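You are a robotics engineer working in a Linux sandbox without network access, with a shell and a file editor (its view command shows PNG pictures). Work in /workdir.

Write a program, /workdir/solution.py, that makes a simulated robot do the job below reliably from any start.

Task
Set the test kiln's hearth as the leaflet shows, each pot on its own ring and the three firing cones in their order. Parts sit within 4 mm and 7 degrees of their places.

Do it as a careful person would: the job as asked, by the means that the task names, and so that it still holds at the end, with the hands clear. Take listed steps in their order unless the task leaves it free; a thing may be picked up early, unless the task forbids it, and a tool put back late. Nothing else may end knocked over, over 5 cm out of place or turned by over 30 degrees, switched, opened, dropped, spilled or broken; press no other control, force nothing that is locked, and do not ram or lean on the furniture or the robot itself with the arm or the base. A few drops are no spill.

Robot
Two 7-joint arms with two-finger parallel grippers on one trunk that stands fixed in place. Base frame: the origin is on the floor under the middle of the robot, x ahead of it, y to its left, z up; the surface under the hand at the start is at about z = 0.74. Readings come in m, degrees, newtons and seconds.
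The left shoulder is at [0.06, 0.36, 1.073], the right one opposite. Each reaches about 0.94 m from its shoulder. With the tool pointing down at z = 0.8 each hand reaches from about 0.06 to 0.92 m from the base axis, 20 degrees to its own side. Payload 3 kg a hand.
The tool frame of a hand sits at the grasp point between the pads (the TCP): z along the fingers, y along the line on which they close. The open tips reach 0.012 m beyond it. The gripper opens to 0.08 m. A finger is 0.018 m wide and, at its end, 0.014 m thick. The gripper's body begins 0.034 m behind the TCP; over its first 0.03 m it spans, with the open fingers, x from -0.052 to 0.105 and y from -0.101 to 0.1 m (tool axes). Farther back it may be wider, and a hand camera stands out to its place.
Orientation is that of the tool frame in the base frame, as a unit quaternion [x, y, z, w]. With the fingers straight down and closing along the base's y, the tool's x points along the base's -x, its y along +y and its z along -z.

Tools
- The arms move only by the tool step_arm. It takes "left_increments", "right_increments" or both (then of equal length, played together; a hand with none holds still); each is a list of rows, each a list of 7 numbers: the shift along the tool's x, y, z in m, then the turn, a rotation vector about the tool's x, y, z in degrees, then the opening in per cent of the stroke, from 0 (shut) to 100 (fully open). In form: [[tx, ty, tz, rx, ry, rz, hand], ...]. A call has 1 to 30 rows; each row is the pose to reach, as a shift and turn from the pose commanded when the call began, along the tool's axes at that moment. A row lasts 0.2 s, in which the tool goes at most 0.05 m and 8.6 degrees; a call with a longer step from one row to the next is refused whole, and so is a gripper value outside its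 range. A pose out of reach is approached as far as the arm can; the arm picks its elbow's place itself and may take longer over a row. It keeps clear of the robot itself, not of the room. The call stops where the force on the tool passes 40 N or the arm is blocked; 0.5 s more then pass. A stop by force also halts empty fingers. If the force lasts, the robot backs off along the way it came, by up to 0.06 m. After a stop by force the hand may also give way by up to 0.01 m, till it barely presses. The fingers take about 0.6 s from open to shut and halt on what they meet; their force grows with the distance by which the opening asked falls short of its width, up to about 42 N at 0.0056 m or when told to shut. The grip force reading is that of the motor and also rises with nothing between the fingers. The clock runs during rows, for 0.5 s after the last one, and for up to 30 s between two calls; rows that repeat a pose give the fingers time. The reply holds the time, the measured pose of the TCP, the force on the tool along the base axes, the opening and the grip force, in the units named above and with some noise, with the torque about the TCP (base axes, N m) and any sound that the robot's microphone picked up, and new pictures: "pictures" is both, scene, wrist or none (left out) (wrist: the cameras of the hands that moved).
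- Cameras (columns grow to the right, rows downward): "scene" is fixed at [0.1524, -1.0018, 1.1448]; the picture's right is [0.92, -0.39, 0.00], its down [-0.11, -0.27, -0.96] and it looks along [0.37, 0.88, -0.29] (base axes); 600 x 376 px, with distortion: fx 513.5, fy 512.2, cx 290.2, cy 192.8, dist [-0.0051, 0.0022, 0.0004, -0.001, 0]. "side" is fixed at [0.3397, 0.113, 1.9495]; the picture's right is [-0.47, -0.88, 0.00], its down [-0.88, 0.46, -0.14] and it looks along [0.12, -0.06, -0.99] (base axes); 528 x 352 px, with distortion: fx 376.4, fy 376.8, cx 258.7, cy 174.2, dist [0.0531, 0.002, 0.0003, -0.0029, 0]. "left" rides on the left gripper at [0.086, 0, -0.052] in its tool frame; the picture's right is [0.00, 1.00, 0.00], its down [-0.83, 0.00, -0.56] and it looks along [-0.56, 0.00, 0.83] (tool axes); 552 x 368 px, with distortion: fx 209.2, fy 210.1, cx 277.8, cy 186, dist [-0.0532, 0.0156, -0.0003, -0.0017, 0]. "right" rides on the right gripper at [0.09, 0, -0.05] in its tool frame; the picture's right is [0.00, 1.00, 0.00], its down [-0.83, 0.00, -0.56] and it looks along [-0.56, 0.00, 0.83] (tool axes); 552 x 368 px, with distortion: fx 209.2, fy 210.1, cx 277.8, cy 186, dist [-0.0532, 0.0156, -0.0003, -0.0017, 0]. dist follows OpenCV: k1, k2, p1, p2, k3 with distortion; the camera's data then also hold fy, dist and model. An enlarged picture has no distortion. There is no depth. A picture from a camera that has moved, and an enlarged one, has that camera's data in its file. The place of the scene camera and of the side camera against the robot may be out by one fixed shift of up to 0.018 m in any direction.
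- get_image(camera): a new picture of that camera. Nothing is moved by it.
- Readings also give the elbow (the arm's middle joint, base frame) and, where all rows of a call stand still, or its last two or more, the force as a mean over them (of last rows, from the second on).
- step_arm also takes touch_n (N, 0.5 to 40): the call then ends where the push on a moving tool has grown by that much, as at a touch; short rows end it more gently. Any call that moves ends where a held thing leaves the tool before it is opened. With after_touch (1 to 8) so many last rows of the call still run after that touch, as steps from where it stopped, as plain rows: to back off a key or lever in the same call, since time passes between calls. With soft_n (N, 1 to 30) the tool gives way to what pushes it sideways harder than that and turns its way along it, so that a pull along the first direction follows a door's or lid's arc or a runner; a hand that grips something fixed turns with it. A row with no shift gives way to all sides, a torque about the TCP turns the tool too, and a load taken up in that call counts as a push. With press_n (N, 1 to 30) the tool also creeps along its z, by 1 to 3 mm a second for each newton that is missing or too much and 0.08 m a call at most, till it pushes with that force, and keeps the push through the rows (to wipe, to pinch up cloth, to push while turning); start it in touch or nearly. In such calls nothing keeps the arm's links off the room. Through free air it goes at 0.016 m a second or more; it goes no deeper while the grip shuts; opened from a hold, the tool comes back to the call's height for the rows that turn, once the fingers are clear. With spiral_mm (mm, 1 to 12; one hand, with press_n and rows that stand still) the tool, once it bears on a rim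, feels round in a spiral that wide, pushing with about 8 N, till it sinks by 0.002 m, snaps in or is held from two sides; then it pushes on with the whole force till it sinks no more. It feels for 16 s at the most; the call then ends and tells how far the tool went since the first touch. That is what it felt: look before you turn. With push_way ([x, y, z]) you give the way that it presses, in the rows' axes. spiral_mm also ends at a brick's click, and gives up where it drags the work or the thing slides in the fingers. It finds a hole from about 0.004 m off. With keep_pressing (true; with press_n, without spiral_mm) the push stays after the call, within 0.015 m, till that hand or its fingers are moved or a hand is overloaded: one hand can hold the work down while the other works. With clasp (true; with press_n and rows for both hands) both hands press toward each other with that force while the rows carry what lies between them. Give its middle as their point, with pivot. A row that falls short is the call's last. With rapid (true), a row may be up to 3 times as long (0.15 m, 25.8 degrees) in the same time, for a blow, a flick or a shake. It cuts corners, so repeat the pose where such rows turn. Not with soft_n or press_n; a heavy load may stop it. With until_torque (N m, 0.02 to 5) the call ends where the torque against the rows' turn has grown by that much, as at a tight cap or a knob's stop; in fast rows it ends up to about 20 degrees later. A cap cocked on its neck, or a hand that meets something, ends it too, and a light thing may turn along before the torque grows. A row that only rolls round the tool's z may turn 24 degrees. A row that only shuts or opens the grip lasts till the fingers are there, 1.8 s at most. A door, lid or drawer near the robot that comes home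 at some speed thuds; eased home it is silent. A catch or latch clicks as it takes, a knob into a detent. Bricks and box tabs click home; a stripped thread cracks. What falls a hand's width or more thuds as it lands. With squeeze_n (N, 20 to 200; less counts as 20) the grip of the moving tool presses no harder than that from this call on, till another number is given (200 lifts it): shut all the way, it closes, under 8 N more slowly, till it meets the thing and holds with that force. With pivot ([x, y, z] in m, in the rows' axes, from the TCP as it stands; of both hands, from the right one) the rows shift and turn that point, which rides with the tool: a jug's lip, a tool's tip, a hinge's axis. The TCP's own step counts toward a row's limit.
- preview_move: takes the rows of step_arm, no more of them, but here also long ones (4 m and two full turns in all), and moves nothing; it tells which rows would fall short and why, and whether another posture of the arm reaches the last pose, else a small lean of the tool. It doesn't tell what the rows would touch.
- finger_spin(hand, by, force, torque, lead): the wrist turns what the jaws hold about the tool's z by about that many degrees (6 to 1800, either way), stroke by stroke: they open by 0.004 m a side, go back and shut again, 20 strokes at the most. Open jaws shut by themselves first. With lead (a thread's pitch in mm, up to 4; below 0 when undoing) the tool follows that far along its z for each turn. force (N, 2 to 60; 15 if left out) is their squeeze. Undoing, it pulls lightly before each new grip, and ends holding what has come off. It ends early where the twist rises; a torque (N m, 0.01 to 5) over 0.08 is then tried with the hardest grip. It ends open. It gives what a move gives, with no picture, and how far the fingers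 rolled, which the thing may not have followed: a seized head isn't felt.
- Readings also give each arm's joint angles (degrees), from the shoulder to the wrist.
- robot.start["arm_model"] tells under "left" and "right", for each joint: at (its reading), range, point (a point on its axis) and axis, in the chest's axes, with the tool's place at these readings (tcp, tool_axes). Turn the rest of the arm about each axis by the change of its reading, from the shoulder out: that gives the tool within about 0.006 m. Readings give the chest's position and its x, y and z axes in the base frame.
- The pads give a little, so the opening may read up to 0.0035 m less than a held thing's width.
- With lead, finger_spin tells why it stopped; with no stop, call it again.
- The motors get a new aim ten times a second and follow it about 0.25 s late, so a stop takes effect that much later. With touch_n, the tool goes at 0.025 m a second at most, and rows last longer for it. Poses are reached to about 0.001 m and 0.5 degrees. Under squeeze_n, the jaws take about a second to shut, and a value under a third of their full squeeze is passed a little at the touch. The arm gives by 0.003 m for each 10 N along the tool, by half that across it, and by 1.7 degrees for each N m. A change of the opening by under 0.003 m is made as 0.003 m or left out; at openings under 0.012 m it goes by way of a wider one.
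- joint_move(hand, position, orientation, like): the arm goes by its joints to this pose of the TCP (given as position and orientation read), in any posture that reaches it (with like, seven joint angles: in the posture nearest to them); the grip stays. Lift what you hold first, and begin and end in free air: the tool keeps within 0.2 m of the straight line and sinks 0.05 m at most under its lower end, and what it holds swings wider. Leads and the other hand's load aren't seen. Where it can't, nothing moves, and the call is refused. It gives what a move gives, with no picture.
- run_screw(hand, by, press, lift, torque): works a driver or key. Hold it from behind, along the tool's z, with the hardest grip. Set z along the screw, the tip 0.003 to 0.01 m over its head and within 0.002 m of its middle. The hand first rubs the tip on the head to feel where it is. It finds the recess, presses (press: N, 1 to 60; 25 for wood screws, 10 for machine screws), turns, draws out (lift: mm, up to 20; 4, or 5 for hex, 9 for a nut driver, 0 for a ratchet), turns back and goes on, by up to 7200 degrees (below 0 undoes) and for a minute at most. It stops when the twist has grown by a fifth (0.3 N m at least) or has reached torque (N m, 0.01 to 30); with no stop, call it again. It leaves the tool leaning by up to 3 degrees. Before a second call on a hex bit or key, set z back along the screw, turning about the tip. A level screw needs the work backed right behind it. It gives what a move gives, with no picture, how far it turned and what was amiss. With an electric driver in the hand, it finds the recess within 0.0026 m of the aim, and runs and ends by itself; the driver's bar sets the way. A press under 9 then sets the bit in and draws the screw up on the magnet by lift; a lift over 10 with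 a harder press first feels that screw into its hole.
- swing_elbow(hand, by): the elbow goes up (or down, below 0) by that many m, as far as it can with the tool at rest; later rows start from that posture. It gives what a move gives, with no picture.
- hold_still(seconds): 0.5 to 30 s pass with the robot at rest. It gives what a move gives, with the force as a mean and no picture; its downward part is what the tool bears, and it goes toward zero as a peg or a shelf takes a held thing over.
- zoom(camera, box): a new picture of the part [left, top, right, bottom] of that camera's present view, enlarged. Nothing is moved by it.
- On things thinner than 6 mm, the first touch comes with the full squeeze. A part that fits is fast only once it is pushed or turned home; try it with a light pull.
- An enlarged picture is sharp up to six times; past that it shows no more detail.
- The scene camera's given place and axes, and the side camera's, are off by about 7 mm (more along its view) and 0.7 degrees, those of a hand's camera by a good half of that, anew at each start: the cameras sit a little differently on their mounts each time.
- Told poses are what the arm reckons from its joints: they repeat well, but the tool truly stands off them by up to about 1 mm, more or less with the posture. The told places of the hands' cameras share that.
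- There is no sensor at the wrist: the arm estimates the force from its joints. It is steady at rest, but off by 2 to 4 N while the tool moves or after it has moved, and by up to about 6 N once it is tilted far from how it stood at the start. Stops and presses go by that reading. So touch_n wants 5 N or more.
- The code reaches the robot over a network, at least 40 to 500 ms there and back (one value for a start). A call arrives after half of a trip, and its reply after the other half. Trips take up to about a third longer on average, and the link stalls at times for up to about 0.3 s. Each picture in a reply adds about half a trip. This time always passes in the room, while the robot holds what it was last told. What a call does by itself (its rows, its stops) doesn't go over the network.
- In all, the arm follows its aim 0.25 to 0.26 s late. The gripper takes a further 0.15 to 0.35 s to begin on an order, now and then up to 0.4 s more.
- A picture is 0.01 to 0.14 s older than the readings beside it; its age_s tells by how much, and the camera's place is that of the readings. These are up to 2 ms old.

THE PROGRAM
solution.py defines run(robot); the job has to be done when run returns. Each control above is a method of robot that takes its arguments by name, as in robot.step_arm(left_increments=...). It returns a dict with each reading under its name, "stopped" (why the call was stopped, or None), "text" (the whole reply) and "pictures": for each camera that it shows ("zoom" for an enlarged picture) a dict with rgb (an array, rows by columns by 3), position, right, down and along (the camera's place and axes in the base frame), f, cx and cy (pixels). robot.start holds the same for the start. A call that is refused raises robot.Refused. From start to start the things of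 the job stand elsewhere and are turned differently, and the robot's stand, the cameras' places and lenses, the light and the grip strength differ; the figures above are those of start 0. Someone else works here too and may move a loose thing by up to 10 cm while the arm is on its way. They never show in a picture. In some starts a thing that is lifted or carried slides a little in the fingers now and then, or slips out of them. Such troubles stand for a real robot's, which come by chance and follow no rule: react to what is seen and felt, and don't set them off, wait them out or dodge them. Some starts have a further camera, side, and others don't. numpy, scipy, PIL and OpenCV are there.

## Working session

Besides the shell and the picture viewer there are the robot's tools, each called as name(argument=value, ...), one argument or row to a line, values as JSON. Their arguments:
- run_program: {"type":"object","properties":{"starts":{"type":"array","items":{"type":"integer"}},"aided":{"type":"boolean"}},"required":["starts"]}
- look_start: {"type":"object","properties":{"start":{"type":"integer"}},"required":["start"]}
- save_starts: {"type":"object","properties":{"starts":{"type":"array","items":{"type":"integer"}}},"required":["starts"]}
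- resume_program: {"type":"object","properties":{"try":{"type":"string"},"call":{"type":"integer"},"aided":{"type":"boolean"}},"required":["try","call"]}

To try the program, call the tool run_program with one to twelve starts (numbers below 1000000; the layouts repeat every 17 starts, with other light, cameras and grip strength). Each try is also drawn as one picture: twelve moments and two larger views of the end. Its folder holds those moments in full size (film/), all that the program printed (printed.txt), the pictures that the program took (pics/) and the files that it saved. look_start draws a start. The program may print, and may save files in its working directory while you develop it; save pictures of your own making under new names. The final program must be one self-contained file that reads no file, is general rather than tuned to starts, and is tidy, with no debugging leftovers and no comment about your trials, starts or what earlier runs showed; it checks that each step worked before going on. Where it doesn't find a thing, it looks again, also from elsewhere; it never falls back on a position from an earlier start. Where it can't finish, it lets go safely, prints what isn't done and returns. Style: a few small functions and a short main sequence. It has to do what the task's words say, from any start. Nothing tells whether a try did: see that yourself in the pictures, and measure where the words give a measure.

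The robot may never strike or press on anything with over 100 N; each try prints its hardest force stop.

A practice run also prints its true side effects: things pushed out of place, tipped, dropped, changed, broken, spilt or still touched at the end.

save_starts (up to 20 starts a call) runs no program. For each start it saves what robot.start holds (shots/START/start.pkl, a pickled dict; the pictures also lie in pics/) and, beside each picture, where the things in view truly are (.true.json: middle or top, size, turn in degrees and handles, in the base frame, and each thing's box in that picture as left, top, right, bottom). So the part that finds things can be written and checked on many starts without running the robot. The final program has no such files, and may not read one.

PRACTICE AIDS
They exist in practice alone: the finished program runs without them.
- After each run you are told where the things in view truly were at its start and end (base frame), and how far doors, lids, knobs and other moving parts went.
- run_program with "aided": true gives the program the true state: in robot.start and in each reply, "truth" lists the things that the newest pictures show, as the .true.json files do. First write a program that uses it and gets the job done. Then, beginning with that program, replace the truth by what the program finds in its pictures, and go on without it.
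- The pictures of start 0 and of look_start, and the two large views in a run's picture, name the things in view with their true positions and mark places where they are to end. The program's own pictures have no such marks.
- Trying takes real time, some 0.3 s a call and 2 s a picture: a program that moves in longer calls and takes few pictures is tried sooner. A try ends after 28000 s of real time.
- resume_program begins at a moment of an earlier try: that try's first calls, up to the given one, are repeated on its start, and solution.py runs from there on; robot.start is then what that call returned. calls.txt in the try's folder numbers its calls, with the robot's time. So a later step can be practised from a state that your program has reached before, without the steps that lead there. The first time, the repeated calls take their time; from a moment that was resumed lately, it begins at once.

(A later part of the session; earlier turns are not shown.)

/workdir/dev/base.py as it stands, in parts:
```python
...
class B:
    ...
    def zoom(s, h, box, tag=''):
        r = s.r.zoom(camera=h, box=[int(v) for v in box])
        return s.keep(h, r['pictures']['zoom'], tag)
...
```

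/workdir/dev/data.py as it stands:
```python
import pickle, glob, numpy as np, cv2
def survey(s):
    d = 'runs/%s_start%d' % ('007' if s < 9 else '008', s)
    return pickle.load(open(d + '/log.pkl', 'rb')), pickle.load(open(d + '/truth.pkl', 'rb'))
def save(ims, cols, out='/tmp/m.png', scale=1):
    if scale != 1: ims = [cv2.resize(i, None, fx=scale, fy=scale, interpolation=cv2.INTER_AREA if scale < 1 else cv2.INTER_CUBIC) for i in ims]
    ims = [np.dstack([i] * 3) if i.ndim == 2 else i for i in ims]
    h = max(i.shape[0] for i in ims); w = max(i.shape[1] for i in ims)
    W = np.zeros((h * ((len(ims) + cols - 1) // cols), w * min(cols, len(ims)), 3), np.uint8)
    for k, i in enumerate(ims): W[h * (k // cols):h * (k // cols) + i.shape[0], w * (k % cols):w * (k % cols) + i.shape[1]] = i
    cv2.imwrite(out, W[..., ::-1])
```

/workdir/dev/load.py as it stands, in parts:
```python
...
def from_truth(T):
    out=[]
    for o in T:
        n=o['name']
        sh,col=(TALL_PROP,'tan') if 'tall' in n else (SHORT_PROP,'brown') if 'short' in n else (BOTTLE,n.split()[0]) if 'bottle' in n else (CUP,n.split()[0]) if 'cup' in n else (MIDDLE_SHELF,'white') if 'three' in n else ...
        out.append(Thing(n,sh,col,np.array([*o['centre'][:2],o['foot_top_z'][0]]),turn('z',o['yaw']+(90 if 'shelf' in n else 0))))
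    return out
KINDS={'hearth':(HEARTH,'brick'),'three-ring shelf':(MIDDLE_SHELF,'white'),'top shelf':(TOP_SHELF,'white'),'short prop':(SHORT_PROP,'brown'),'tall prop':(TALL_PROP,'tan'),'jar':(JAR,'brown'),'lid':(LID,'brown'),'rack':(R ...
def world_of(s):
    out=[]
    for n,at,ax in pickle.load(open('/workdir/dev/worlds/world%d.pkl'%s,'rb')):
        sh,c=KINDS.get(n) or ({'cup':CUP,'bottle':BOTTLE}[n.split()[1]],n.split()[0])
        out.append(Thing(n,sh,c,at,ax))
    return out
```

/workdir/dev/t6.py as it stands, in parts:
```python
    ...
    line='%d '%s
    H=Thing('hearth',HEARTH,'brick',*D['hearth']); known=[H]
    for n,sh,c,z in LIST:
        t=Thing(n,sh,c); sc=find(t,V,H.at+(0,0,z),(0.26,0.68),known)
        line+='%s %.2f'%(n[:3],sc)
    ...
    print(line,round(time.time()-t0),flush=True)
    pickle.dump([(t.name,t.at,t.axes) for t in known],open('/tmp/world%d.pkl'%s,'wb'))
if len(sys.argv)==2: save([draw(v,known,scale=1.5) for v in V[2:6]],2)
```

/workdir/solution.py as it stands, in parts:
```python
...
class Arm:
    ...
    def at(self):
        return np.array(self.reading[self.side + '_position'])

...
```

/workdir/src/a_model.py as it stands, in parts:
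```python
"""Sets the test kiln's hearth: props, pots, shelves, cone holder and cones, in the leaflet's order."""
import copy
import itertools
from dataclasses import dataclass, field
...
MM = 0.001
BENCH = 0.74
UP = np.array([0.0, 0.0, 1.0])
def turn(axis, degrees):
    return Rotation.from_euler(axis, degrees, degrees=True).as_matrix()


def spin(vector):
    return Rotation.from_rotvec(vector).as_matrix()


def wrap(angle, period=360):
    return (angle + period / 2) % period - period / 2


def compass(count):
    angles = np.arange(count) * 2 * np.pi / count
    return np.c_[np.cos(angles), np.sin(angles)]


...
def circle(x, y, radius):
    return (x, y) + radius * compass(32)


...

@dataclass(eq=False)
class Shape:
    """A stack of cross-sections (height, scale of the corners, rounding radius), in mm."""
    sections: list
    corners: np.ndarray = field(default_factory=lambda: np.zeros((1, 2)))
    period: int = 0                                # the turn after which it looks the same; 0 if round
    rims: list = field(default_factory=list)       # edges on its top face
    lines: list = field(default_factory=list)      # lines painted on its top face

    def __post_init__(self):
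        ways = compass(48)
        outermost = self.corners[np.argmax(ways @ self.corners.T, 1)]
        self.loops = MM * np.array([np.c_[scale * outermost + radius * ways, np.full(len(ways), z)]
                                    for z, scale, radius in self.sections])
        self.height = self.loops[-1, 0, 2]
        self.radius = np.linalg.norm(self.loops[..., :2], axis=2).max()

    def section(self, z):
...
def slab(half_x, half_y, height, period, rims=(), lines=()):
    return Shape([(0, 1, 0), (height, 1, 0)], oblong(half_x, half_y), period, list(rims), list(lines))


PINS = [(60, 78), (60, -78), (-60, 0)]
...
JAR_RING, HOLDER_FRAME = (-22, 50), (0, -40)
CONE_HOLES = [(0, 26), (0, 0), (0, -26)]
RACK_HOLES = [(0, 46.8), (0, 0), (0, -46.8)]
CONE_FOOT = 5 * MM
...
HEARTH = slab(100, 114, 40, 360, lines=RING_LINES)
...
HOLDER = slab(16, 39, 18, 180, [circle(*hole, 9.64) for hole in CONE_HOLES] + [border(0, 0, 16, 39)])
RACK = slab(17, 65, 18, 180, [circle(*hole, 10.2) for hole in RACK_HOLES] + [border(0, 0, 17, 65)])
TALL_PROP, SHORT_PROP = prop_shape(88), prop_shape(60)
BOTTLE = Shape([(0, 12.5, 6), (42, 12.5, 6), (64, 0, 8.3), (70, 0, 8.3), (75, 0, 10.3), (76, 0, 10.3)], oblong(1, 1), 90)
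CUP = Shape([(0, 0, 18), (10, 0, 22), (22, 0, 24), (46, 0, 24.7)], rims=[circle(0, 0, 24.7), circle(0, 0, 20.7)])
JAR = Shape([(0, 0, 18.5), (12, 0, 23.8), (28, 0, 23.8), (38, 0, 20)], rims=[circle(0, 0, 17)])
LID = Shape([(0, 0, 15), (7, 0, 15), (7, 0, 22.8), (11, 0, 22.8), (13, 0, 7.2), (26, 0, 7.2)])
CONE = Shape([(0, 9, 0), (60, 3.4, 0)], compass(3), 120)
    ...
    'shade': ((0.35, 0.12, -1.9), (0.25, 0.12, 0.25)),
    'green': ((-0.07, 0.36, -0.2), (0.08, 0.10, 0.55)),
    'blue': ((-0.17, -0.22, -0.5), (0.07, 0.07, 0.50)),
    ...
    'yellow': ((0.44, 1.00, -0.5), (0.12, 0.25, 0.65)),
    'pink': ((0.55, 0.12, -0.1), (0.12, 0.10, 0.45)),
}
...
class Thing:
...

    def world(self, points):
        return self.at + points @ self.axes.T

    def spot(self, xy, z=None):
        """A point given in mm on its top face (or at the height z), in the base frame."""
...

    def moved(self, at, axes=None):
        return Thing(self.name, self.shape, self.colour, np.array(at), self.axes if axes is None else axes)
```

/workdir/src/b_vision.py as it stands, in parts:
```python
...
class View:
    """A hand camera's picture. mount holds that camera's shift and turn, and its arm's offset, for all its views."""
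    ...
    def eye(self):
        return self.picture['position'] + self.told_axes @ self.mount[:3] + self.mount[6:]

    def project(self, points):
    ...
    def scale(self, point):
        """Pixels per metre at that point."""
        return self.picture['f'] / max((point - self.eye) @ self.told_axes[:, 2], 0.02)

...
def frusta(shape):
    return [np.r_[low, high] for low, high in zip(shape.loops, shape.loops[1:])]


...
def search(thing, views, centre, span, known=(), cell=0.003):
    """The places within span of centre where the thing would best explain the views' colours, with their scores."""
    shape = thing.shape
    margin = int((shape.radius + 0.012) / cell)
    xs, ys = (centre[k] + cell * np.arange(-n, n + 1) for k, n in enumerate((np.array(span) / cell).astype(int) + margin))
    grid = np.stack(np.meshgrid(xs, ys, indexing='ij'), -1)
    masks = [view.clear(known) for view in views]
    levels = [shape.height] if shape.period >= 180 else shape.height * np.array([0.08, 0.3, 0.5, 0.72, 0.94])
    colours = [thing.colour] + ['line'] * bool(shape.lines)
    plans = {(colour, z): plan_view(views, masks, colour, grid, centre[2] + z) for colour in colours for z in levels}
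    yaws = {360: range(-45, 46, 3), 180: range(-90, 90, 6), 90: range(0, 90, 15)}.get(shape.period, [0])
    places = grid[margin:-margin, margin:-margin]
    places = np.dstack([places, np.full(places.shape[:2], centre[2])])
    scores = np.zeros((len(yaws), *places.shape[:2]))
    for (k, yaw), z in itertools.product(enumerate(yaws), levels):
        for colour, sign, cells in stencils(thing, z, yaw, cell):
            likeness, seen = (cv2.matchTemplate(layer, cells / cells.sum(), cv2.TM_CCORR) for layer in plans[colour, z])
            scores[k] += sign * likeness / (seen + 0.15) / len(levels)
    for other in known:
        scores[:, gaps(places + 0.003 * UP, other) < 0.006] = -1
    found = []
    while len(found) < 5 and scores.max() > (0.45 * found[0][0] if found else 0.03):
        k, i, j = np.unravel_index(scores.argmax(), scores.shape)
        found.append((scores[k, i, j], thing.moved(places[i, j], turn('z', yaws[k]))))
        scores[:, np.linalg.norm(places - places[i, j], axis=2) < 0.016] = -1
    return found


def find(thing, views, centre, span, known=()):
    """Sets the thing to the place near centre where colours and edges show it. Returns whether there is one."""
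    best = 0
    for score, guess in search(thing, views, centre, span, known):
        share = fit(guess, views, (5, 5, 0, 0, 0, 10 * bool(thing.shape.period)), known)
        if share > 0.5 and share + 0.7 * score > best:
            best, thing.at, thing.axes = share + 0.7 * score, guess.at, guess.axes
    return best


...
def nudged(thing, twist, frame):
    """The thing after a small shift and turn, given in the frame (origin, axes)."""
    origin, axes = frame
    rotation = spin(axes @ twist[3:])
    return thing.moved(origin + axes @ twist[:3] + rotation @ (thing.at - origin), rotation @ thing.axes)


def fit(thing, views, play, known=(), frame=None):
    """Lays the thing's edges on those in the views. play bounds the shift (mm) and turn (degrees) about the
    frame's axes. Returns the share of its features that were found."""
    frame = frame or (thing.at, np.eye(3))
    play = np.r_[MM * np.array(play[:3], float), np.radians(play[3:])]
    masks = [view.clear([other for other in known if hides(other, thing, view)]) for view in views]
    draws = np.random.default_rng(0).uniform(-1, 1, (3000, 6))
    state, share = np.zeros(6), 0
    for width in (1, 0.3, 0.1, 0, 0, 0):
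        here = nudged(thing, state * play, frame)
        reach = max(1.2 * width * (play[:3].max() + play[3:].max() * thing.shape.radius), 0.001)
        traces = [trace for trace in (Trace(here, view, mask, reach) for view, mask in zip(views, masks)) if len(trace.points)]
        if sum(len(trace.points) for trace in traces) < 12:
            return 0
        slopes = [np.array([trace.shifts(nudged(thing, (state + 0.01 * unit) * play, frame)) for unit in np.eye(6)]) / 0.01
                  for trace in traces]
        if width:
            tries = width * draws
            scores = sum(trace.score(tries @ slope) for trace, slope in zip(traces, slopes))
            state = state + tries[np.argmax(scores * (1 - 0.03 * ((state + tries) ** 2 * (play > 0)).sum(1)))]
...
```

View /tmp/m.png

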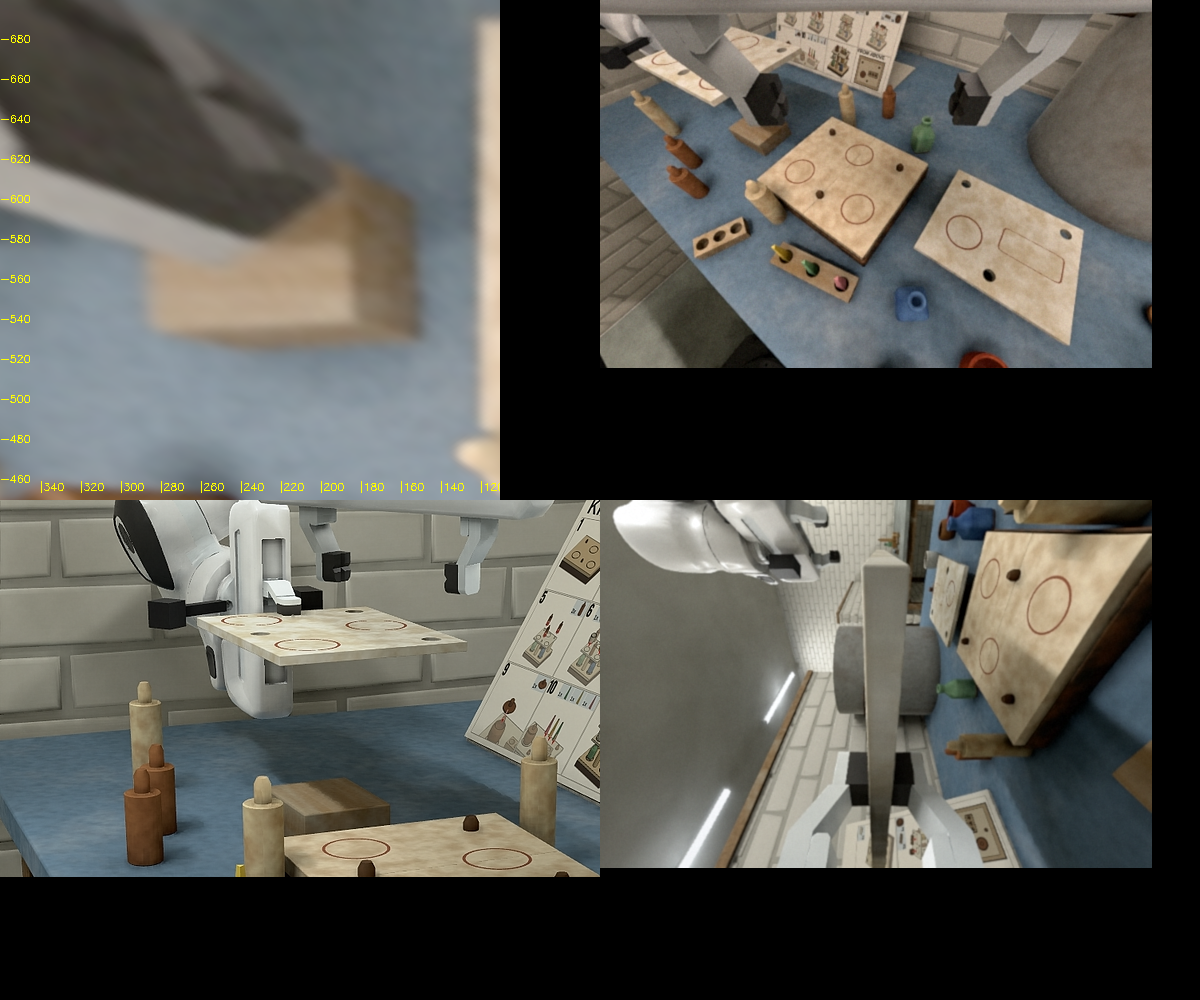

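```bash
cd /workdir; sed -i "s/(RACK,'wood')/(RACK,'tan')/; s/(HOLDER,'wood')/(HOLDER,'brick')/" dev/load.py; sed -i "s/RACK,'wood'/RACK,'tan'/; s/HOLDER,'wood'/HOLDER,'brick'/" dev/t6.py
python3 - <<'EOF'
p='src/a_model.py'; s=open(p).read()
s=s.replace("(42, 12.5, 6), (64, 0, 8.3)","(42, 12.5, 6), (53, 6.2, 7.2), (64, 0, 8.3)")
s=s.replace("TALL_PROP, SHORT_PROP =","STAND = slab(41, 50, 35, 180)\nTALL_PROP, SHORT_PROP =")
s=s.replace("'green': ((-0.07, 0.36, -0.2), (0.08, 0.10, 0.55))","'green': ((-0.09, 0.42, -0.25), (0.08, 0.12, 0.55))")
s=s.replace("'pink': ((0.55, 0.12, -0.1), (0.12, 0.10, 0.45))","'pink': ((0.62, 0.13, -0.15), (0.12, 0.07, 0.40))")
s=s.replace('''@dataclass(eq=False)
class Thing:
    name: str
    shape: Shape
    colour: str
    at: np.ndarray = None                          # the middle of its underside
    axes: np.ndarray = field(default_factory=lambda: np.eye(3))
''','''@dataclass(eq=False)
class Pose:
    at: np.ndarray = None
    axes: np.ndarray = field(default_factory=lambda: np.eye(3))

    def __matmul__(self, other):
        return Pose(self.world(other.at), self.axes @ other.axes)

    def __add__(self, shift):
        return Pose(self.at + shift, self.axes)

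    def inverse(self):
        return Pose(-self.at @ self.axes, self.axes.T)

    def world(self, points):
        return self.at + points @ self.axes.T
''')
s=s.replace('''    def world(self, points):
        return self.at + points @ self.axes.T

    def spot(''','''
@dataclass(eq=False)
class Thing(Pose):
    """A part; its place is the middle of its underside."""
    name: str = ''
    shape: Shape = None
    colour: str = ''

    @property
    def middle(self):
        return self.spot((0, 0), self.shape.height / 2)

    def spot(''')
s=s.replace('''    def moved(self, at, axes=None):
        return Thing(self.name, self.shape, self.colour, np.array(at), self.axes if axes is None else axes)
''','''    def moved(self, pose):
        return Thing(pose.at, pose.axes, self.name, self.shape, self.colour)

    def set(self, pose):
        self.at, self.axes = pose.at, pose.axes


def part(name, shape, colour):
    return Thing(name=name, shape=shape, colour=colour)


def turned(axis, degrees):
    return Pose(np.zeros(3), turn(axis, degrees))
''')
s=s.replace("import copy\n","")
open(p,'w').write(s)
p='src/b_vision.py'; s=open(p).read()
s=s.replace("thing.moved(places[i, j], turn('z', yaws[k]))","thing.moved(Pose(places[i, j], turn('z', yaws[k])))")
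s=s.replace("            best, thing.at, thing.axes = share + 0.7 * score, guess.at, guess.axes\n","            best = share + 0.7 * score\n            thing.set(guess)\n")
s=s.replace('''    """The thing after a small shift and turn, given in the frame (origin, axes)."""
    origin, axes = frame
    rotation = spin(axes @ twist[3:])
    return thing.moved(origin + axes @ twist[:3] + rotation @ (thing.at - origin), rotation @ thing.axes)
''','''    """The thing after a small shift and turn in that frame."""
    return thing.moved(frame @ Pose(twist[:3], spin(twist[3:])) @ frame.inverse() @ thing)
''')
s=s.replace("frame = frame or (thing.at, np.eye(3))","frame = frame or Pose(thing.at)")
s=s.replace('''    here = nudged(thing, state * play, frame)
    thing.at, thing.axes = here.at, here.axes
''','''    thing.set(nudged(thing, state * play, frame))
''')
open(p,'w').write(s)
p='dev/load.py'; s=open(p).read()
s=s.replace("Thing(n,sh,col,np.array([*o['centre'][:2],o['foot_top_z'][0]]),turn('z',o['yaw']+(90 if 'shelf' in n else 0)))","Thing(np.array([*o['centre'][:2],o['foot_top_z'][0]]),turn('z',o['yaw']+(90 if 'shelf' in n else 0)),n,sh,col)").replace("Thing(n,sh,c,at,ax)","Thing(at,ax,n,sh,c)")
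open(p,'w').write(s)
p='dev/t6.py'; s=open(p).read()
s=s.replace("Thing('hearth',HEARTH,'brick',*D['hearth'])","Thing(*D['hearth'],'hearth',HEARTH,'brick')").replace("t=Thing(n,sh,c)","t=part(n,sh,c)").replace("/tmp/world","dev/worlds/world")
open(p,'w').write(s)
EOF
cat > src/c_arm.py <<'EOF'
# ---------------------------------------------------------------- moving

DOWN = np.diag([-1.0, 1.0, -1.0])
SIDES = {'left': 1, 'right': -1}
WIDE_OPEN = 0.08


class Trouble(Exception):
    """A step did not work."""


def pointing(at, yaw=0, lean=0):
    """A tool pose with the fingers down, turned by yaw and leaning toward that yaw."""
    return Pose(np.array(at, float), turn('z', yaw) @ turn('y', -lean) @ DOWN)


def block(xs, ys, zs):
    return MM * np.array(list(itertools.product(xs, ys, zs)), float)


def hand_outline(opening):
    """Convex solids in the tool frame that cover what a hand's camera sees of its own hand."""
    half = opening / 2 / MM
    solids = [block((-30, 30), (-104, 104), (-44, -34))]
    for s in (1, -1):
        solids.append(block((-10, 10), (s * (half - 1), s * (half + 16)), (-7, 13)))
        solids.append(np.r_[block((-11, 11), (s * (half + 3), s * (half + 18)), [-6]),
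                            block((-13, 13), (s * half, s * (half + 29)), (-36, -22))])
    return solids


class Arm:
    def __init__(self, robot, side):
        self.robot, self.side, self.sign = robot, side, SIDES[side]
        self.reading = robot.start
        self.shoulder = np.array(robot.start['chest position']) + robot.start['arm_model'][side]['point'][0]
        self.grip = WIDE_OPEN
        self.mount = np.zeros(9)
        camera, back = robot.start['pictures'][side], self.pose.inverse()
        self.camera = dict(camera, position=back.world(np.array(camera['position'])),
                           **{key: back.axes @ camera[key] for key in ('right', 'down', 'along')})

    @property
    def pose(self):
        return Pose(self.reading[self.side + '_position'] + self.mount[6:],
                    Rotation.from_quat(self.reading[self.side + '_orientation']).as_matrix())

    @property
    def opening(self):
        return self.reading[self.side + '_opening']

    def bearing(self, at):
        return np.degrees(np.arctan2(*(at - self.shoulder)[1::-1]))

    def wrist(self, pose):
        """Where the wrist joint is when the arm reaches out to this pose."""
        along = pose.axes[:, 2]
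        flange = pose.at - 0.207 * along
        outward = flange - self.shoulder - (flange - self.shoulder) @ along * along
        return flange - 0.088 * outward / np.linalg.norm(outward)

    def stretch(self, pose):
        """The distance from shoulder to wrist; the straight arm measures 0.719 m."""
        return np.linalg.norm(self.wrist(pose) - self.shoulder)

    def unwound(self, pose):
        """The pose as (x, y, z, tilt about x, tilt about y, yaw), the yaw counted within the wrist's range."""
        axis = np.cross(pose.axes[:, 2], UP)
        tilt = axis * np.arctan2(np.linalg.norm(axis), -pose.axes[2, 2]) / (np.linalg.norm(axis) + 1e-12)
        ahead = spin(-tilt) @ -pose.axes[:, 0]
        middle = self.bearing(pose.at) - 45
        return np.r_[pose.at, np.degrees(tilt[:2]), middle + wrap(np.degrees(np.arctan2(ahead[1], ahead[0])) - middle)]

    def between(self, start, end, step):
        """Poses from start to end, at most step (m) apart and turning the way that the wrist allows."""
        a, b = self.unwound(start), self.unwound(end)
        count = int(max(np.linalg.norm((b - a)[:3]) / step, (np.linalg.norm((b - a)[3:5]) + abs(b - a)[5]) / min(7, 300 * step)))
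        return [Pose(x[:3], spin(np.r_[np.radians(x[3:5]), 0]) @ turn('z', x[5]) @ DOWN) for x in np.linspace(a, b, count + 2)[1:]]

    def rows(self, poses, grips):
        steps = [self.pose.inverse() @ pose for pose in poses]
        return {self.side + '_increments': [
            [*step.at.tolist(), *Rotation.from_matrix(step.axes).as_rotvec(degrees=True).tolist(), min(float(grip) / 0.0008, 100)]
            for step, grip in zip(steps, grips)]}

    def follow(self, poses, grips, **options):
        """Runs through the poses, one a row. Returns why it stopped early, or None."""
        for first in range(0, len(poses), 24):
            self.grip = grips[first:first + 24][-1]
            self.reading = self.robot.step_arm(**self.rows(poses[first:first + 24], grips[first:]), **options)
            if self.reading['stopped']:
                return self.reading['stopped']
        return None

    def move(self, *stops, grip=None, step=0.04, **options):
        """Goes in straight lines through the stops."""
        path = [self.pose]
        for stop in stops:
            path += self.between(path[-1], stop, step)
        return self.follow(path[1:] + path[-1:], [self.grip if grip is None else grip] * len(path), **options)

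    def set_grip(self, opening, **options):
        return self.follow([self.pose] * 3, [opening] * 3, **options)

    def can_reach(self, *stops):
        path = [self.pose]
        for stop in stops:
            path += self.between(path[-1], stop, 0.04)[::-12][::-1]
        try:
            return 'short' not in self.robot.preview_move(**self.rows(path[1:], [self.grip] * len(path)))['text']
        except self.robot.Refused:
            return True

    def look(self, at=None, radius=None):
        """A picture from this hand; enlarged, if given a place and the radius to be shown around it."""
        hand = [self.pose.world(solid) for solid in hand_outline(self.opening)]
        if at is None:
            return View(self.robot.get_image(camera=self.side)['pictures'][self.side], self.mount, hand)
        own, local = View(self.camera, self.mount, []), self.pose.inverse().world(at)
        size = np.array(self.camera['rgb'].shape[1::-1])
        half = size / 2 * np.clip(2 * radius * own.scale(local) / size[1], 1 / 6, 1)
        middle = np.clip(own.project(local), half, size - half)
        box = [int(edge) for edge in np.r_[middle - half, middle + half]]
        return View(self.robot.zoom(camera=self.side, box=box)['pictures']['zoom'], self.mount, hand)


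EOF
cat > src/d_plan.py <<'EOF'
# ---------------------------------------------------------------- keeping clear

CELL, CORNER, CELLS = 0.0025, np.array([0.05, -1.0]), (560, 800)
MARGINS = {0.003: np.inf, 0.006: 4, 0.010: 2, 0.016: 1}           # the cost of coming that close to something


def shell(xs, ys, zs):
    points = block(xs, ys, zs)
    return points[((points == points.min(0)) | (points == points.max(0))).any(1)]


BALL = np.array([(*(np.cos(rise) * way), np.sin(rise)) for rise in np.radians([-80, -60, -40, -20, 0]) for way in compass(14)])
PALM = np.r_[shell((-26, -13, 0, 13, 26), range(-90, 91, 9), (-34, -48, -62, -78, -95)),
             block((-24, -12, 0, 12, 24), (-101, 101), (-40, -52, -66, -80)),
             shell((-53, -40), (-16, -5, 5, 16), (-42, -55, -70)),
             block(range(36, 80, 9), (-6, 6), [-50]),
             shell(range(76, 117, 10), (-19, -6, 6, 19), range(-78, -35, 14)),
             [(*(0.058 * way), z) for way in compass(28) for z in np.arange(-0.26, -0.115, 0.02)]]


def finger_points(opening):
    half = opening / 2 / MM
    return np.concatenate([block((-9, -3, 3, 9), s * (half + np.array(ys)), [z]) for s in (1, -1) for z, ys in (
        (12, (0, 7, 14)), (4, (0, 15)), (-4, (0, 16)), (-12, (6, 21)), (-20, (10, 19, 27)), (-28, (10, 27)))])


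def arm_points(arm, pose):
    """Points on the palm, the wrist and the underside of the forearm."""
    wrist = arm.wrist(pose)
    line = (arm.shoulder - wrist) / arm.stretch(pose)
    along = min((arm.stretch(pose) ** 2 + 0.393 ** 2 - 0.327 ** 2) / (2 * arm.stretch(pose)), 0.393)
    upward = (UP - line[2] * line) / np.linalg.norm(line[:2])
    forearm = np.linspace(wrist, wrist + along * line + np.sqrt(0.393 ** 2 - along ** 2) * upward, 14)[:9]
    return np.r_[pose.world(PALM), (forearm[:, None] + 0.065 * BALL).reshape(-1, 3)]


def disc(radius, cell=CELL):
    return cv2.getStructuringElement(cv2.MORPH_ELLIPSE, (2 * round(radius / cell) + 1,) * 2)


class Relief:
    """The heights of the room and of the things in it, widened by each of the margins."""

    def __init__(self, room, things):
        heights = np.zeros(CELLS, np.float32)
        for solid in sorted((thing.world(pair) for thing in things for pair in frusta(thing.shape)), key=lambda s: s[:, 2].max()):
            corners = (16 * (solid[:, :2] - CORNER)[:, ::-1] / CELL).round().astype(np.int32)
            cv2.fillConvexPoly(heights, cv2.convexHull(corners), solid[:, 2].max(), shift=4)
        self.widened = {margin: cv2.dilate(np.maximum(heights, room), disc(margin - CELL / 2)) for margin in MARGINS}

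    def depth(self, points, margin):
        """How far the deepest of the points lies under the relief."""
        i, j = np.clip(np.rint((points[:, :2] - CORNER) / CELL), 0, np.array(CELLS) - 1).astype(int).T
        return (self.widened[margin][i, j] - points[:, 2]).max()

    def cost(self, arm, pose, opening):
        """How awkward the pose is for the arm; infinite if it is out of reach or touches something."""
        stretch, wound = arm.stretch(pose), arm.unwound(pose)
        twist = abs(wound[5] - arm.bearing(pose.at) + 45) + 0.6 * min(np.linalg.norm(wound[3:5]), 45)
        if stretch > 0.712 or twist > 155:
            return np.inf
        body, fingers = arm_points(arm, pose), pose.world(finger_points(opening))
        cost = 100 * max(stretch - 0.68, 0) + 2 * max(stretch - 0.5, 0) + 0.03 * max(twist - 110, 0) + 0.002 * twist
        for points, headroom in ((body, 1), (fingers, 0)):
            cost += next((price for margin, price in MARGINS.items() if self.depth(points, margin) > -headroom * margin - 0.001), 0)
        return cost


# ---------------------------------------------------------------- choosing grasps

@dataclass
class Grip:
    tips: float            # height of the finger tips on the part
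    width: float           # of the part there
    spare: float           # how much wider the fingers open to take it
    yaws: tuple = (0,)     # of the hand against the part
    force: float = 200
    engages: float = 0     # over this last stretch it slides onto a pin or into a hole


GRIPS = {
    TALL_PROP: Grip(0.066, 0.030, 0.022, engages=0.012),
    SHORT_PROP: Grip(0.038, 0.030, 0.022, engages=0.011),
    BOTTLE: Grip(0.062, 0.0206, 0.022, tuple(range(0, 90, 15))),
    CUP: Grip(0.028, 0.049, 0.018),
    JAR: Grip(0.012, 0.0476, 0.018),
    LID: Grip(0.0135, 0.0144, 0.022, engages=0.007),
    HOLDER: Grip(0.005, 0.032, 0.018, (90,)),
    CONE: Grip(0.027, 0.0097, 0.012, (90, 270), 20, engages=0.013),
}


@dataclass
class Plan:
    cost: float
    arm: Arm
    pick: Pose             # the tool in the part's frame when it is taken
    place: Pose            # the tool in the goal's frame when it is let go


def holding(grip, yaw, lean):
    """The tool in the part's frame, with the middle of the pads on the part's axis."""
    tool = pointing((0, 0, grip.tips + 0.0085 * (np.cos(np.radians(lean)) + abs(np.sin(np.radians(lean))))), yaw, lean)
    return tool + -0.0035 * tool.axes[:, 2]


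def plans(arms, relief, thing, goal):
    """The ways to take the thing and set it on the goal, best first."""
    grip, found = GRIPS[thing.shape], []
    alike = [turned('z', angle) for angle in range(0, 360, thing.shape.period or 15)]
    for arm, yaw, lean in itertools.product(arms, grip.yaws, (0, 8, 16, 24, 32, 40, -12, -24, -36)):
        holds = [turn_ @ holding(grip, yaw, lean) for turn_ in alike]
        ends = []
        for where, spare in ((thing, grip.spare), (goal, 0.012)):
            costs = [relief.cost(arm, where @ hold, grip.width + spare) for hold in holds]
            ends.append((min(costs), holds[np.argmin(costs)]))
        cost = ends[0][0] + ends[1][0] + 0.08 * abs(lean) + 0.5 * (lean < 0)
        if cost < np.inf:
            found.append(Plan(cost, arm, ends[0][1], ends[1][1]))
    return sorted(found, key=lambda plan: plan.cost)


TIPPED = 21                # the shelf is levered up by this angle before the fingers shut on its edge


def shelf_holding(side, slant, offset, bite=0.022):
    """The tool in a shelf's frame: level, on the edge at that side, slanting away from the robot."""
    axes = turn('x', -90 * side) @ turn('y', -slant) @ DOWN
    return Pose(np.array([offset, side * (0.1 - bite), 0.004]) - 0.012 * axes[:, 2], axes)


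def levering(shelf, side, hold):
    """Tool poses and openings that bring one finger under the shelf's edge and lever it up on its stand."""
    pivot, edge = Pose(np.array([0, -0.05 * side, 0])), Pose(np.array([0, 0.1 * side, 0]))
    path = []
    for lifted, slope, opening, back in ((0, 42, 0.072, 0.045), (0, 42, 0.072, 0), (3, 38, 0.06, 0), (9, 33, 0.045, 0),
                                         (15, 28, 0.03, 0), (TIPPED, TIPPED + 1, 0.016, 0)):
        tipped = shelf @ pivot @ turned('x', side * lifted) @ pivot.inverse()
        tool = hold + (0, -0.007 * side, opening / 2 - 0.004) + -back * hold.axes[:, 2]
        path.append((tipped @ edge @ turned('x', side * (slope - lifted)) @ edge.inverse() @ tool, opening))
    return path


EOF
cat > dev/t9.py <<'EOF'
from load import *
import time
class R: pass
r=R(); r.start=pickle.load(open('shots/0/start.pkl','rb'))
arms=[Arm(r,s) for s in SIDES]
def steps(W):
    g=lambda n:[t for t in W if t.name==n]
    H=W[0]; at=lambda xy,z: Pose(H.spot(xy,z*MM),H.axes)
    rack=g('rack')[0]
    cones=[Thing(rack.spot(h,CONE_FOOT),rack.axes,c+' cone',CONE,c) for h,c in zip(RACK_HOLES,('yellow','green','pink'))]
    W+=cones+[Thing(t.at-0.035*UP,t.axes,'stand',STAND,'tan') for t in W[1:3]]
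    S=[(t,at(p,40)) for t,p in zip(g('tall prop'),PINS)]+[(g(c+' bottle')[0],at(p,40)) for c,p in zip(('black','green','blue'),RINGS)]+[(W[1],at((0,0),128))]
    S+=[(t,at(p,136)) for t,p in zip(g('short prop'),PINS)]+[(g(c+' cup')[0],at(p,136)) for c,p in zip(('red','white','yellow'),RINGS)]+[(W[2],at((0,0),196))]
    S+=[(g('holder')[0],at(HOLDER_FRAME,204)),(g('jar')[0],at(JAR_RING,204)),(g('lid')[0],at(JAR_RING,235))]
    S+=[(c,at((0,-40+h[1]),209)) for c,h in zip((cones[2],cones[0],cones[1]),CONE_HOLES)]
    return S
for s in map(int,sys.argv[1:]):
    W=world_of(s); S=steps(W); H=W[0]
    room=np.full(CELLS,BENCH,np.float32); c=((H.at[:2]+(0.36,-0.43)-CORNER)/CELL).astype(int); cv2.circle(room,(int(c[1]),int(c[0])),68,1.08,-1)
    line='%d: '%s; t0=time.time()
    for t,goal in S:
        if t.shape in GRIPS:
            P=plans(arms,Relief(room,[o for o in W if o is not t]),t,goal)
            nm=t.name[0]+t.name.split()[-1][:2]
            if P:
                p=P[0]; lean=np.degrees(np.arccos(-p.pick.axes[2,2]))*np.sign(-p.pick.axes[2,0]+1e-9)
                line+='%s %s%.0f/%d '%(nm,p.arm.side[0].upper(),p.cost,round(lean))
            else: line+='%s ---- '%nm
        t.set(goal)
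    print(line,round(time.time()-t0),flush=True)
EOF
export OMP_NUM_THREADS=1 OPENBLAS_NUM_THREADS=1; mv src/d_survey.py src/e_survey.py; (python3 dev/t6.py 6 10 > /tmp/a.txt 2>&1 &  python3 dev/t6.py 12 15 > /tmp/b.txt 2>&1; wait); cat /tmp/a.txt /tmp/b.txt | cut -c120-;  (python3 dev/t9.py 0 1 2 3 4 5 6 7 8 > /tmp/a.txt 2>&1 &  python3 dev/t9.py 9 10 11 12 13 14 15 16 > /tmp/b.txt 2>&1; wait); cat /tmp/a.txt /tmp/b.txt
```

```text
tal 1.32 tal 1.27 lid 1.14 rac 1.12 hol 1.22  24
 tal 1.34 tal 1.27 lid 1.14 rac 1.21 hol 1.23  22
 tal 1.28 tal 1.26 lid 1.10 rac 1.17 hol 1.18  25
 tal 1.22 tal 1.16 lid 1.16 rac 1.19 hol 1.07  24
0: tpr L0/0 tpr L2/16 tpr R0/0 bbo R0/0 gbo R3/0 bbo R0/0 spr L0/0 spr L0/0 spr L4/24 rcu R1/0 wcu R1/0 ycu R1/0 hho R0/0 jja R0/0 lli R0/0 pco R3/16 yco R5/24 gco R4/16  4
/workdir/dev/t9.py:26: RuntimeWarning: invalid value encountered in arccos
  p=P[0]; lean=np.degrees(np.arccos(-p.pick.axes[2,2]))*np.sign(-p.pick.axes[2,0]+1e-9)
Traceback (most recent call last):
  File "/workdir/dev/t9.py", line 27, in <module>
    line+='%s %s%.0f/%d '%(nm,p.arm.side[0].upper(),p.cost,round(lean))
                                                           ~~~~~^^^^^^
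ValueError: cannot convert float NaN to integer
9: tpr L0/0 tpr R0/0 tpr L1/0 bbo R0/0 gbo R0/0 bbo R0/0 spr L0/0 spr L1/0 spr R4/32 rcu L1/8 wcu R1/0 ycu R1/0 hho L0/0 jja R1/8 lli R5/24 pco R1/8 yco L4/0 gco L2/0  4
/workdir/dev/t9.py:26: RuntimeWarning: invalid value encountered in arccos
  p=P[0]; lean=np.degrees(np.arccos(-p.pick.axes[2,2]))*np.sign(-p.pick.axes[2,0]+1e-9)
Traceback (most recent call last):
  File "/workdir/dev/t9.py", line 27, in <module>
    line+='%s %s%.0f/%d '%(nm,p.arm.side[0].upper(),p.cost,round(lean))
                                                           ~~~~~^^^^^^
ValueError: cannot convert float NaN to integer
```

```bash
cd /workdir; sed -i 's/np.arccos(-p.pick.axes\[2,2\])/np.arccos(min(1,-p.pick.axes[2,2]))/' dev/t9.py; export OMP_NUM_THREADS=1 OPENBLAS_NUM_THREADS=1;  (python3 dev/t9.py 0 1 2 3 4 5 6 7 8 > /tmp/a.txt 2>&1 &  python3 dev/t9.py 9 10 11 12 13 14 15 16 > /tmp/b.txt 2>&1; wait); cat /tmp/a.txt /tmp/b.txt
```

```text
0: tpr L0/0 tpr L2/16 tpr R0/0 bbo R0/0 gbo R3/0 bbo R0/0 spr L0/0 spr L0/0 spr L4/24 rcu R1/0 wcu R1/0 ycu R1/0 hho R0/0 jja R0/0 lli R0/0 pco R3/16 yco R5/24 gco R4/16  4
1: tpr L0/0 tpr L0/0 tpr L0/0 bbo L0/0 gbo R0/0 bbo L2/-12 spr L0/0 spr L0/0 spr L4/32 rcu R1/0 wcu R1/0 ycu R1/0 hho L4/16 jja R0/0 lli R0/0 pco R3/24 yco R5/16 gco R2/0  4
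2: tpr L0/0 tpr L2/8 tpr L2/0 bbo R1/0 gbo R0/0 bbo R2/24 spr L0/0 spr L2/16 spr R3/24 rcu R2/0 wcu R1/0 ycu R1/0 hho L1/0 jja R0/0 lli R0/0 pco R3/16 yco R5/16 gco R2/0  4
3: tpr L0/0 tpr L2/16 tpr L0/0 bbo ---- gbo L2/16 bbo R0/0 spr L0/0 spr L2/16 spr L0/0 rcu L2/0 wcu L2/16 ycu R1/0 hho L2/0 jja R3/16 lli R3/16 pco R3/16 yco L8/0 gco L3/0  3
4: tpr L0/0 tpr R0/0 tpr L2/0 bbo R0/0 gbo R0/0 bbo R0/0 spr L0/0 spr L1/0 spr L4/32 rcu R2/0 wcu R1/0 ycu R1/0 hho L1/0 jja R1/0 lli R0/0 pco R3/16 yco R7/24 gco R6/24  4
5: tpr L0/0 tpr R0/0 tpr L0/0 bbo R0/0 gbo R2/0 bbo R0/0 spr L0/0 spr R0/0 spr R2/0 rcu R5/0 wcu R1/0 ycu R1/0 hho L0/0 jja R0/0 lli R0/0 pco R3/16 yco R6/0 gco R2/0  4
6: tpr L3/24 tpr R3/24 tpr L1/0 bbo ---- gbo R5/40 bbo R1/0 spr L2/24 spr R4/32 spr R0/0 rcu L11/-36 wcu R3/8 ycu R1/0 hho ---- jja R2/16 lli R2/16 pco R3/16 yco R7/24 gco R5/16  3
7: tpr L1/0 tpr R2/16 tpr L0/0 bbo R5/16 gbo R2/8 bbo R0/0 spr L1/0 spr L3/24 spr L4/32 rcu R7/-12 wcu L2/16 ycu R1/0 hho L1/0 jja R2/16 lli R2/16 pco L2/0 yco R5/16 gco R3/0  3
8: tpr L1/8 tpr L3/32 tpr L0/0 bbo R4/8 gbo R0/0 bbo R0/0 spr L1/8 spr R2/16 spr R4/16 rcu R4/8 wcu R2/16 ycu R1/0 hho ---- jja R1/8 lli R2/16 pco R3/16 yco R5/16 gco R3/0  3
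9: tpr L0/0 tpr R0/0 tpr L1/0 bbo R0/0 gbo R0/0 bbo R0/0 spr L0/0 spr L1/0 spr R4/32 rcu L1/8 wcu R1/0 ycu R1/0 hho L0/0 jja R1/8 lli R5/24 pco R1/8 yco L4/0 gco L2/0  4
10: tpr L0/0 tpr L0/0 tpr L0/0 bbo R0/0 gbo R0/0 bbo R0/0 spr L0/0 spr L0/0 spr L0/0 rcu L1/8 wcu R1/0 ycu R1/0 hho L5/-24 jja R0/0 lli R0/0 pco L1/0 yco L5/0 gco R2/0  4
11: tpr L2/16 tpr R1/0 tpr R0/0 bbo R3/0 gbo R5/32 bbo R7/24 spr L2/16 spr R1/8 spr L0/0 rcu R2/8 wcu R2/0 ycu R1/0 hho L4/16 jja R2/16 lli R0/0 pco R3/24 yco R7/24 gco R7/32  3
12: tpr L0/0 tpr R0/0 tpr L0/0 bbo R1/0 gbo R5/24 bbo R0/0 spr L0/0 spr R1/8 spr L0/0 rcu R1/0 wcu R1/0 ycu R1/0 hho ---- jja R0/0 lli R0/0 pco R3/16 yco L5/0 gco R2/0  3
13: tpr R1/0 tpr R1/8 tpr L0/0 bbo R0/0 gbo R0/0 bbo R3/24 spr R1/0 spr R1/0 spr L0/0 rcu R1/0 wcu R2/24 ycu R1/0 hho R0/0 jja R0/0 lli R0/0 pco R3/16 yco R6/0 gco R2/0  3
14: tpr L0/0 tpr L2/24 tpr L2/24 bbo R0/0 gbo R0/0 bbo R0/0 spr L0/0 spr R1/0 spr R0/0 rcu R1/0 wcu R1/0 ycu R1/0 hho R0/0 jja R0/0 lli R1/0 pco R2/0 yco R4/0 gco R2/0  4
15: tpr L0/0 tpr L1/0 tpr L0/0 bbo R0/0 gbo R0/0 bbo R0/0 spr L0/0 spr R1/0 spr L0/0 rcu L1/8 wcu R1/0 ycu R1/0 hho ---- jja R0/0 lli R0/0 pco R1/8 yco L4/0 gco L2/0  4
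16: tpr L1/8 tpr R0/0 tpr L0/0 bbo R0/0 gbo R0/0 bbo R3/-12 spr L0/0 spr R0/0 spr L0/0 rcu R1/0 wcu R1/0 ycu R1/0 hho R1/0 jja R0/0 lli R0/0 pco R1/8 yco R6/0 gco R2/0  4
```

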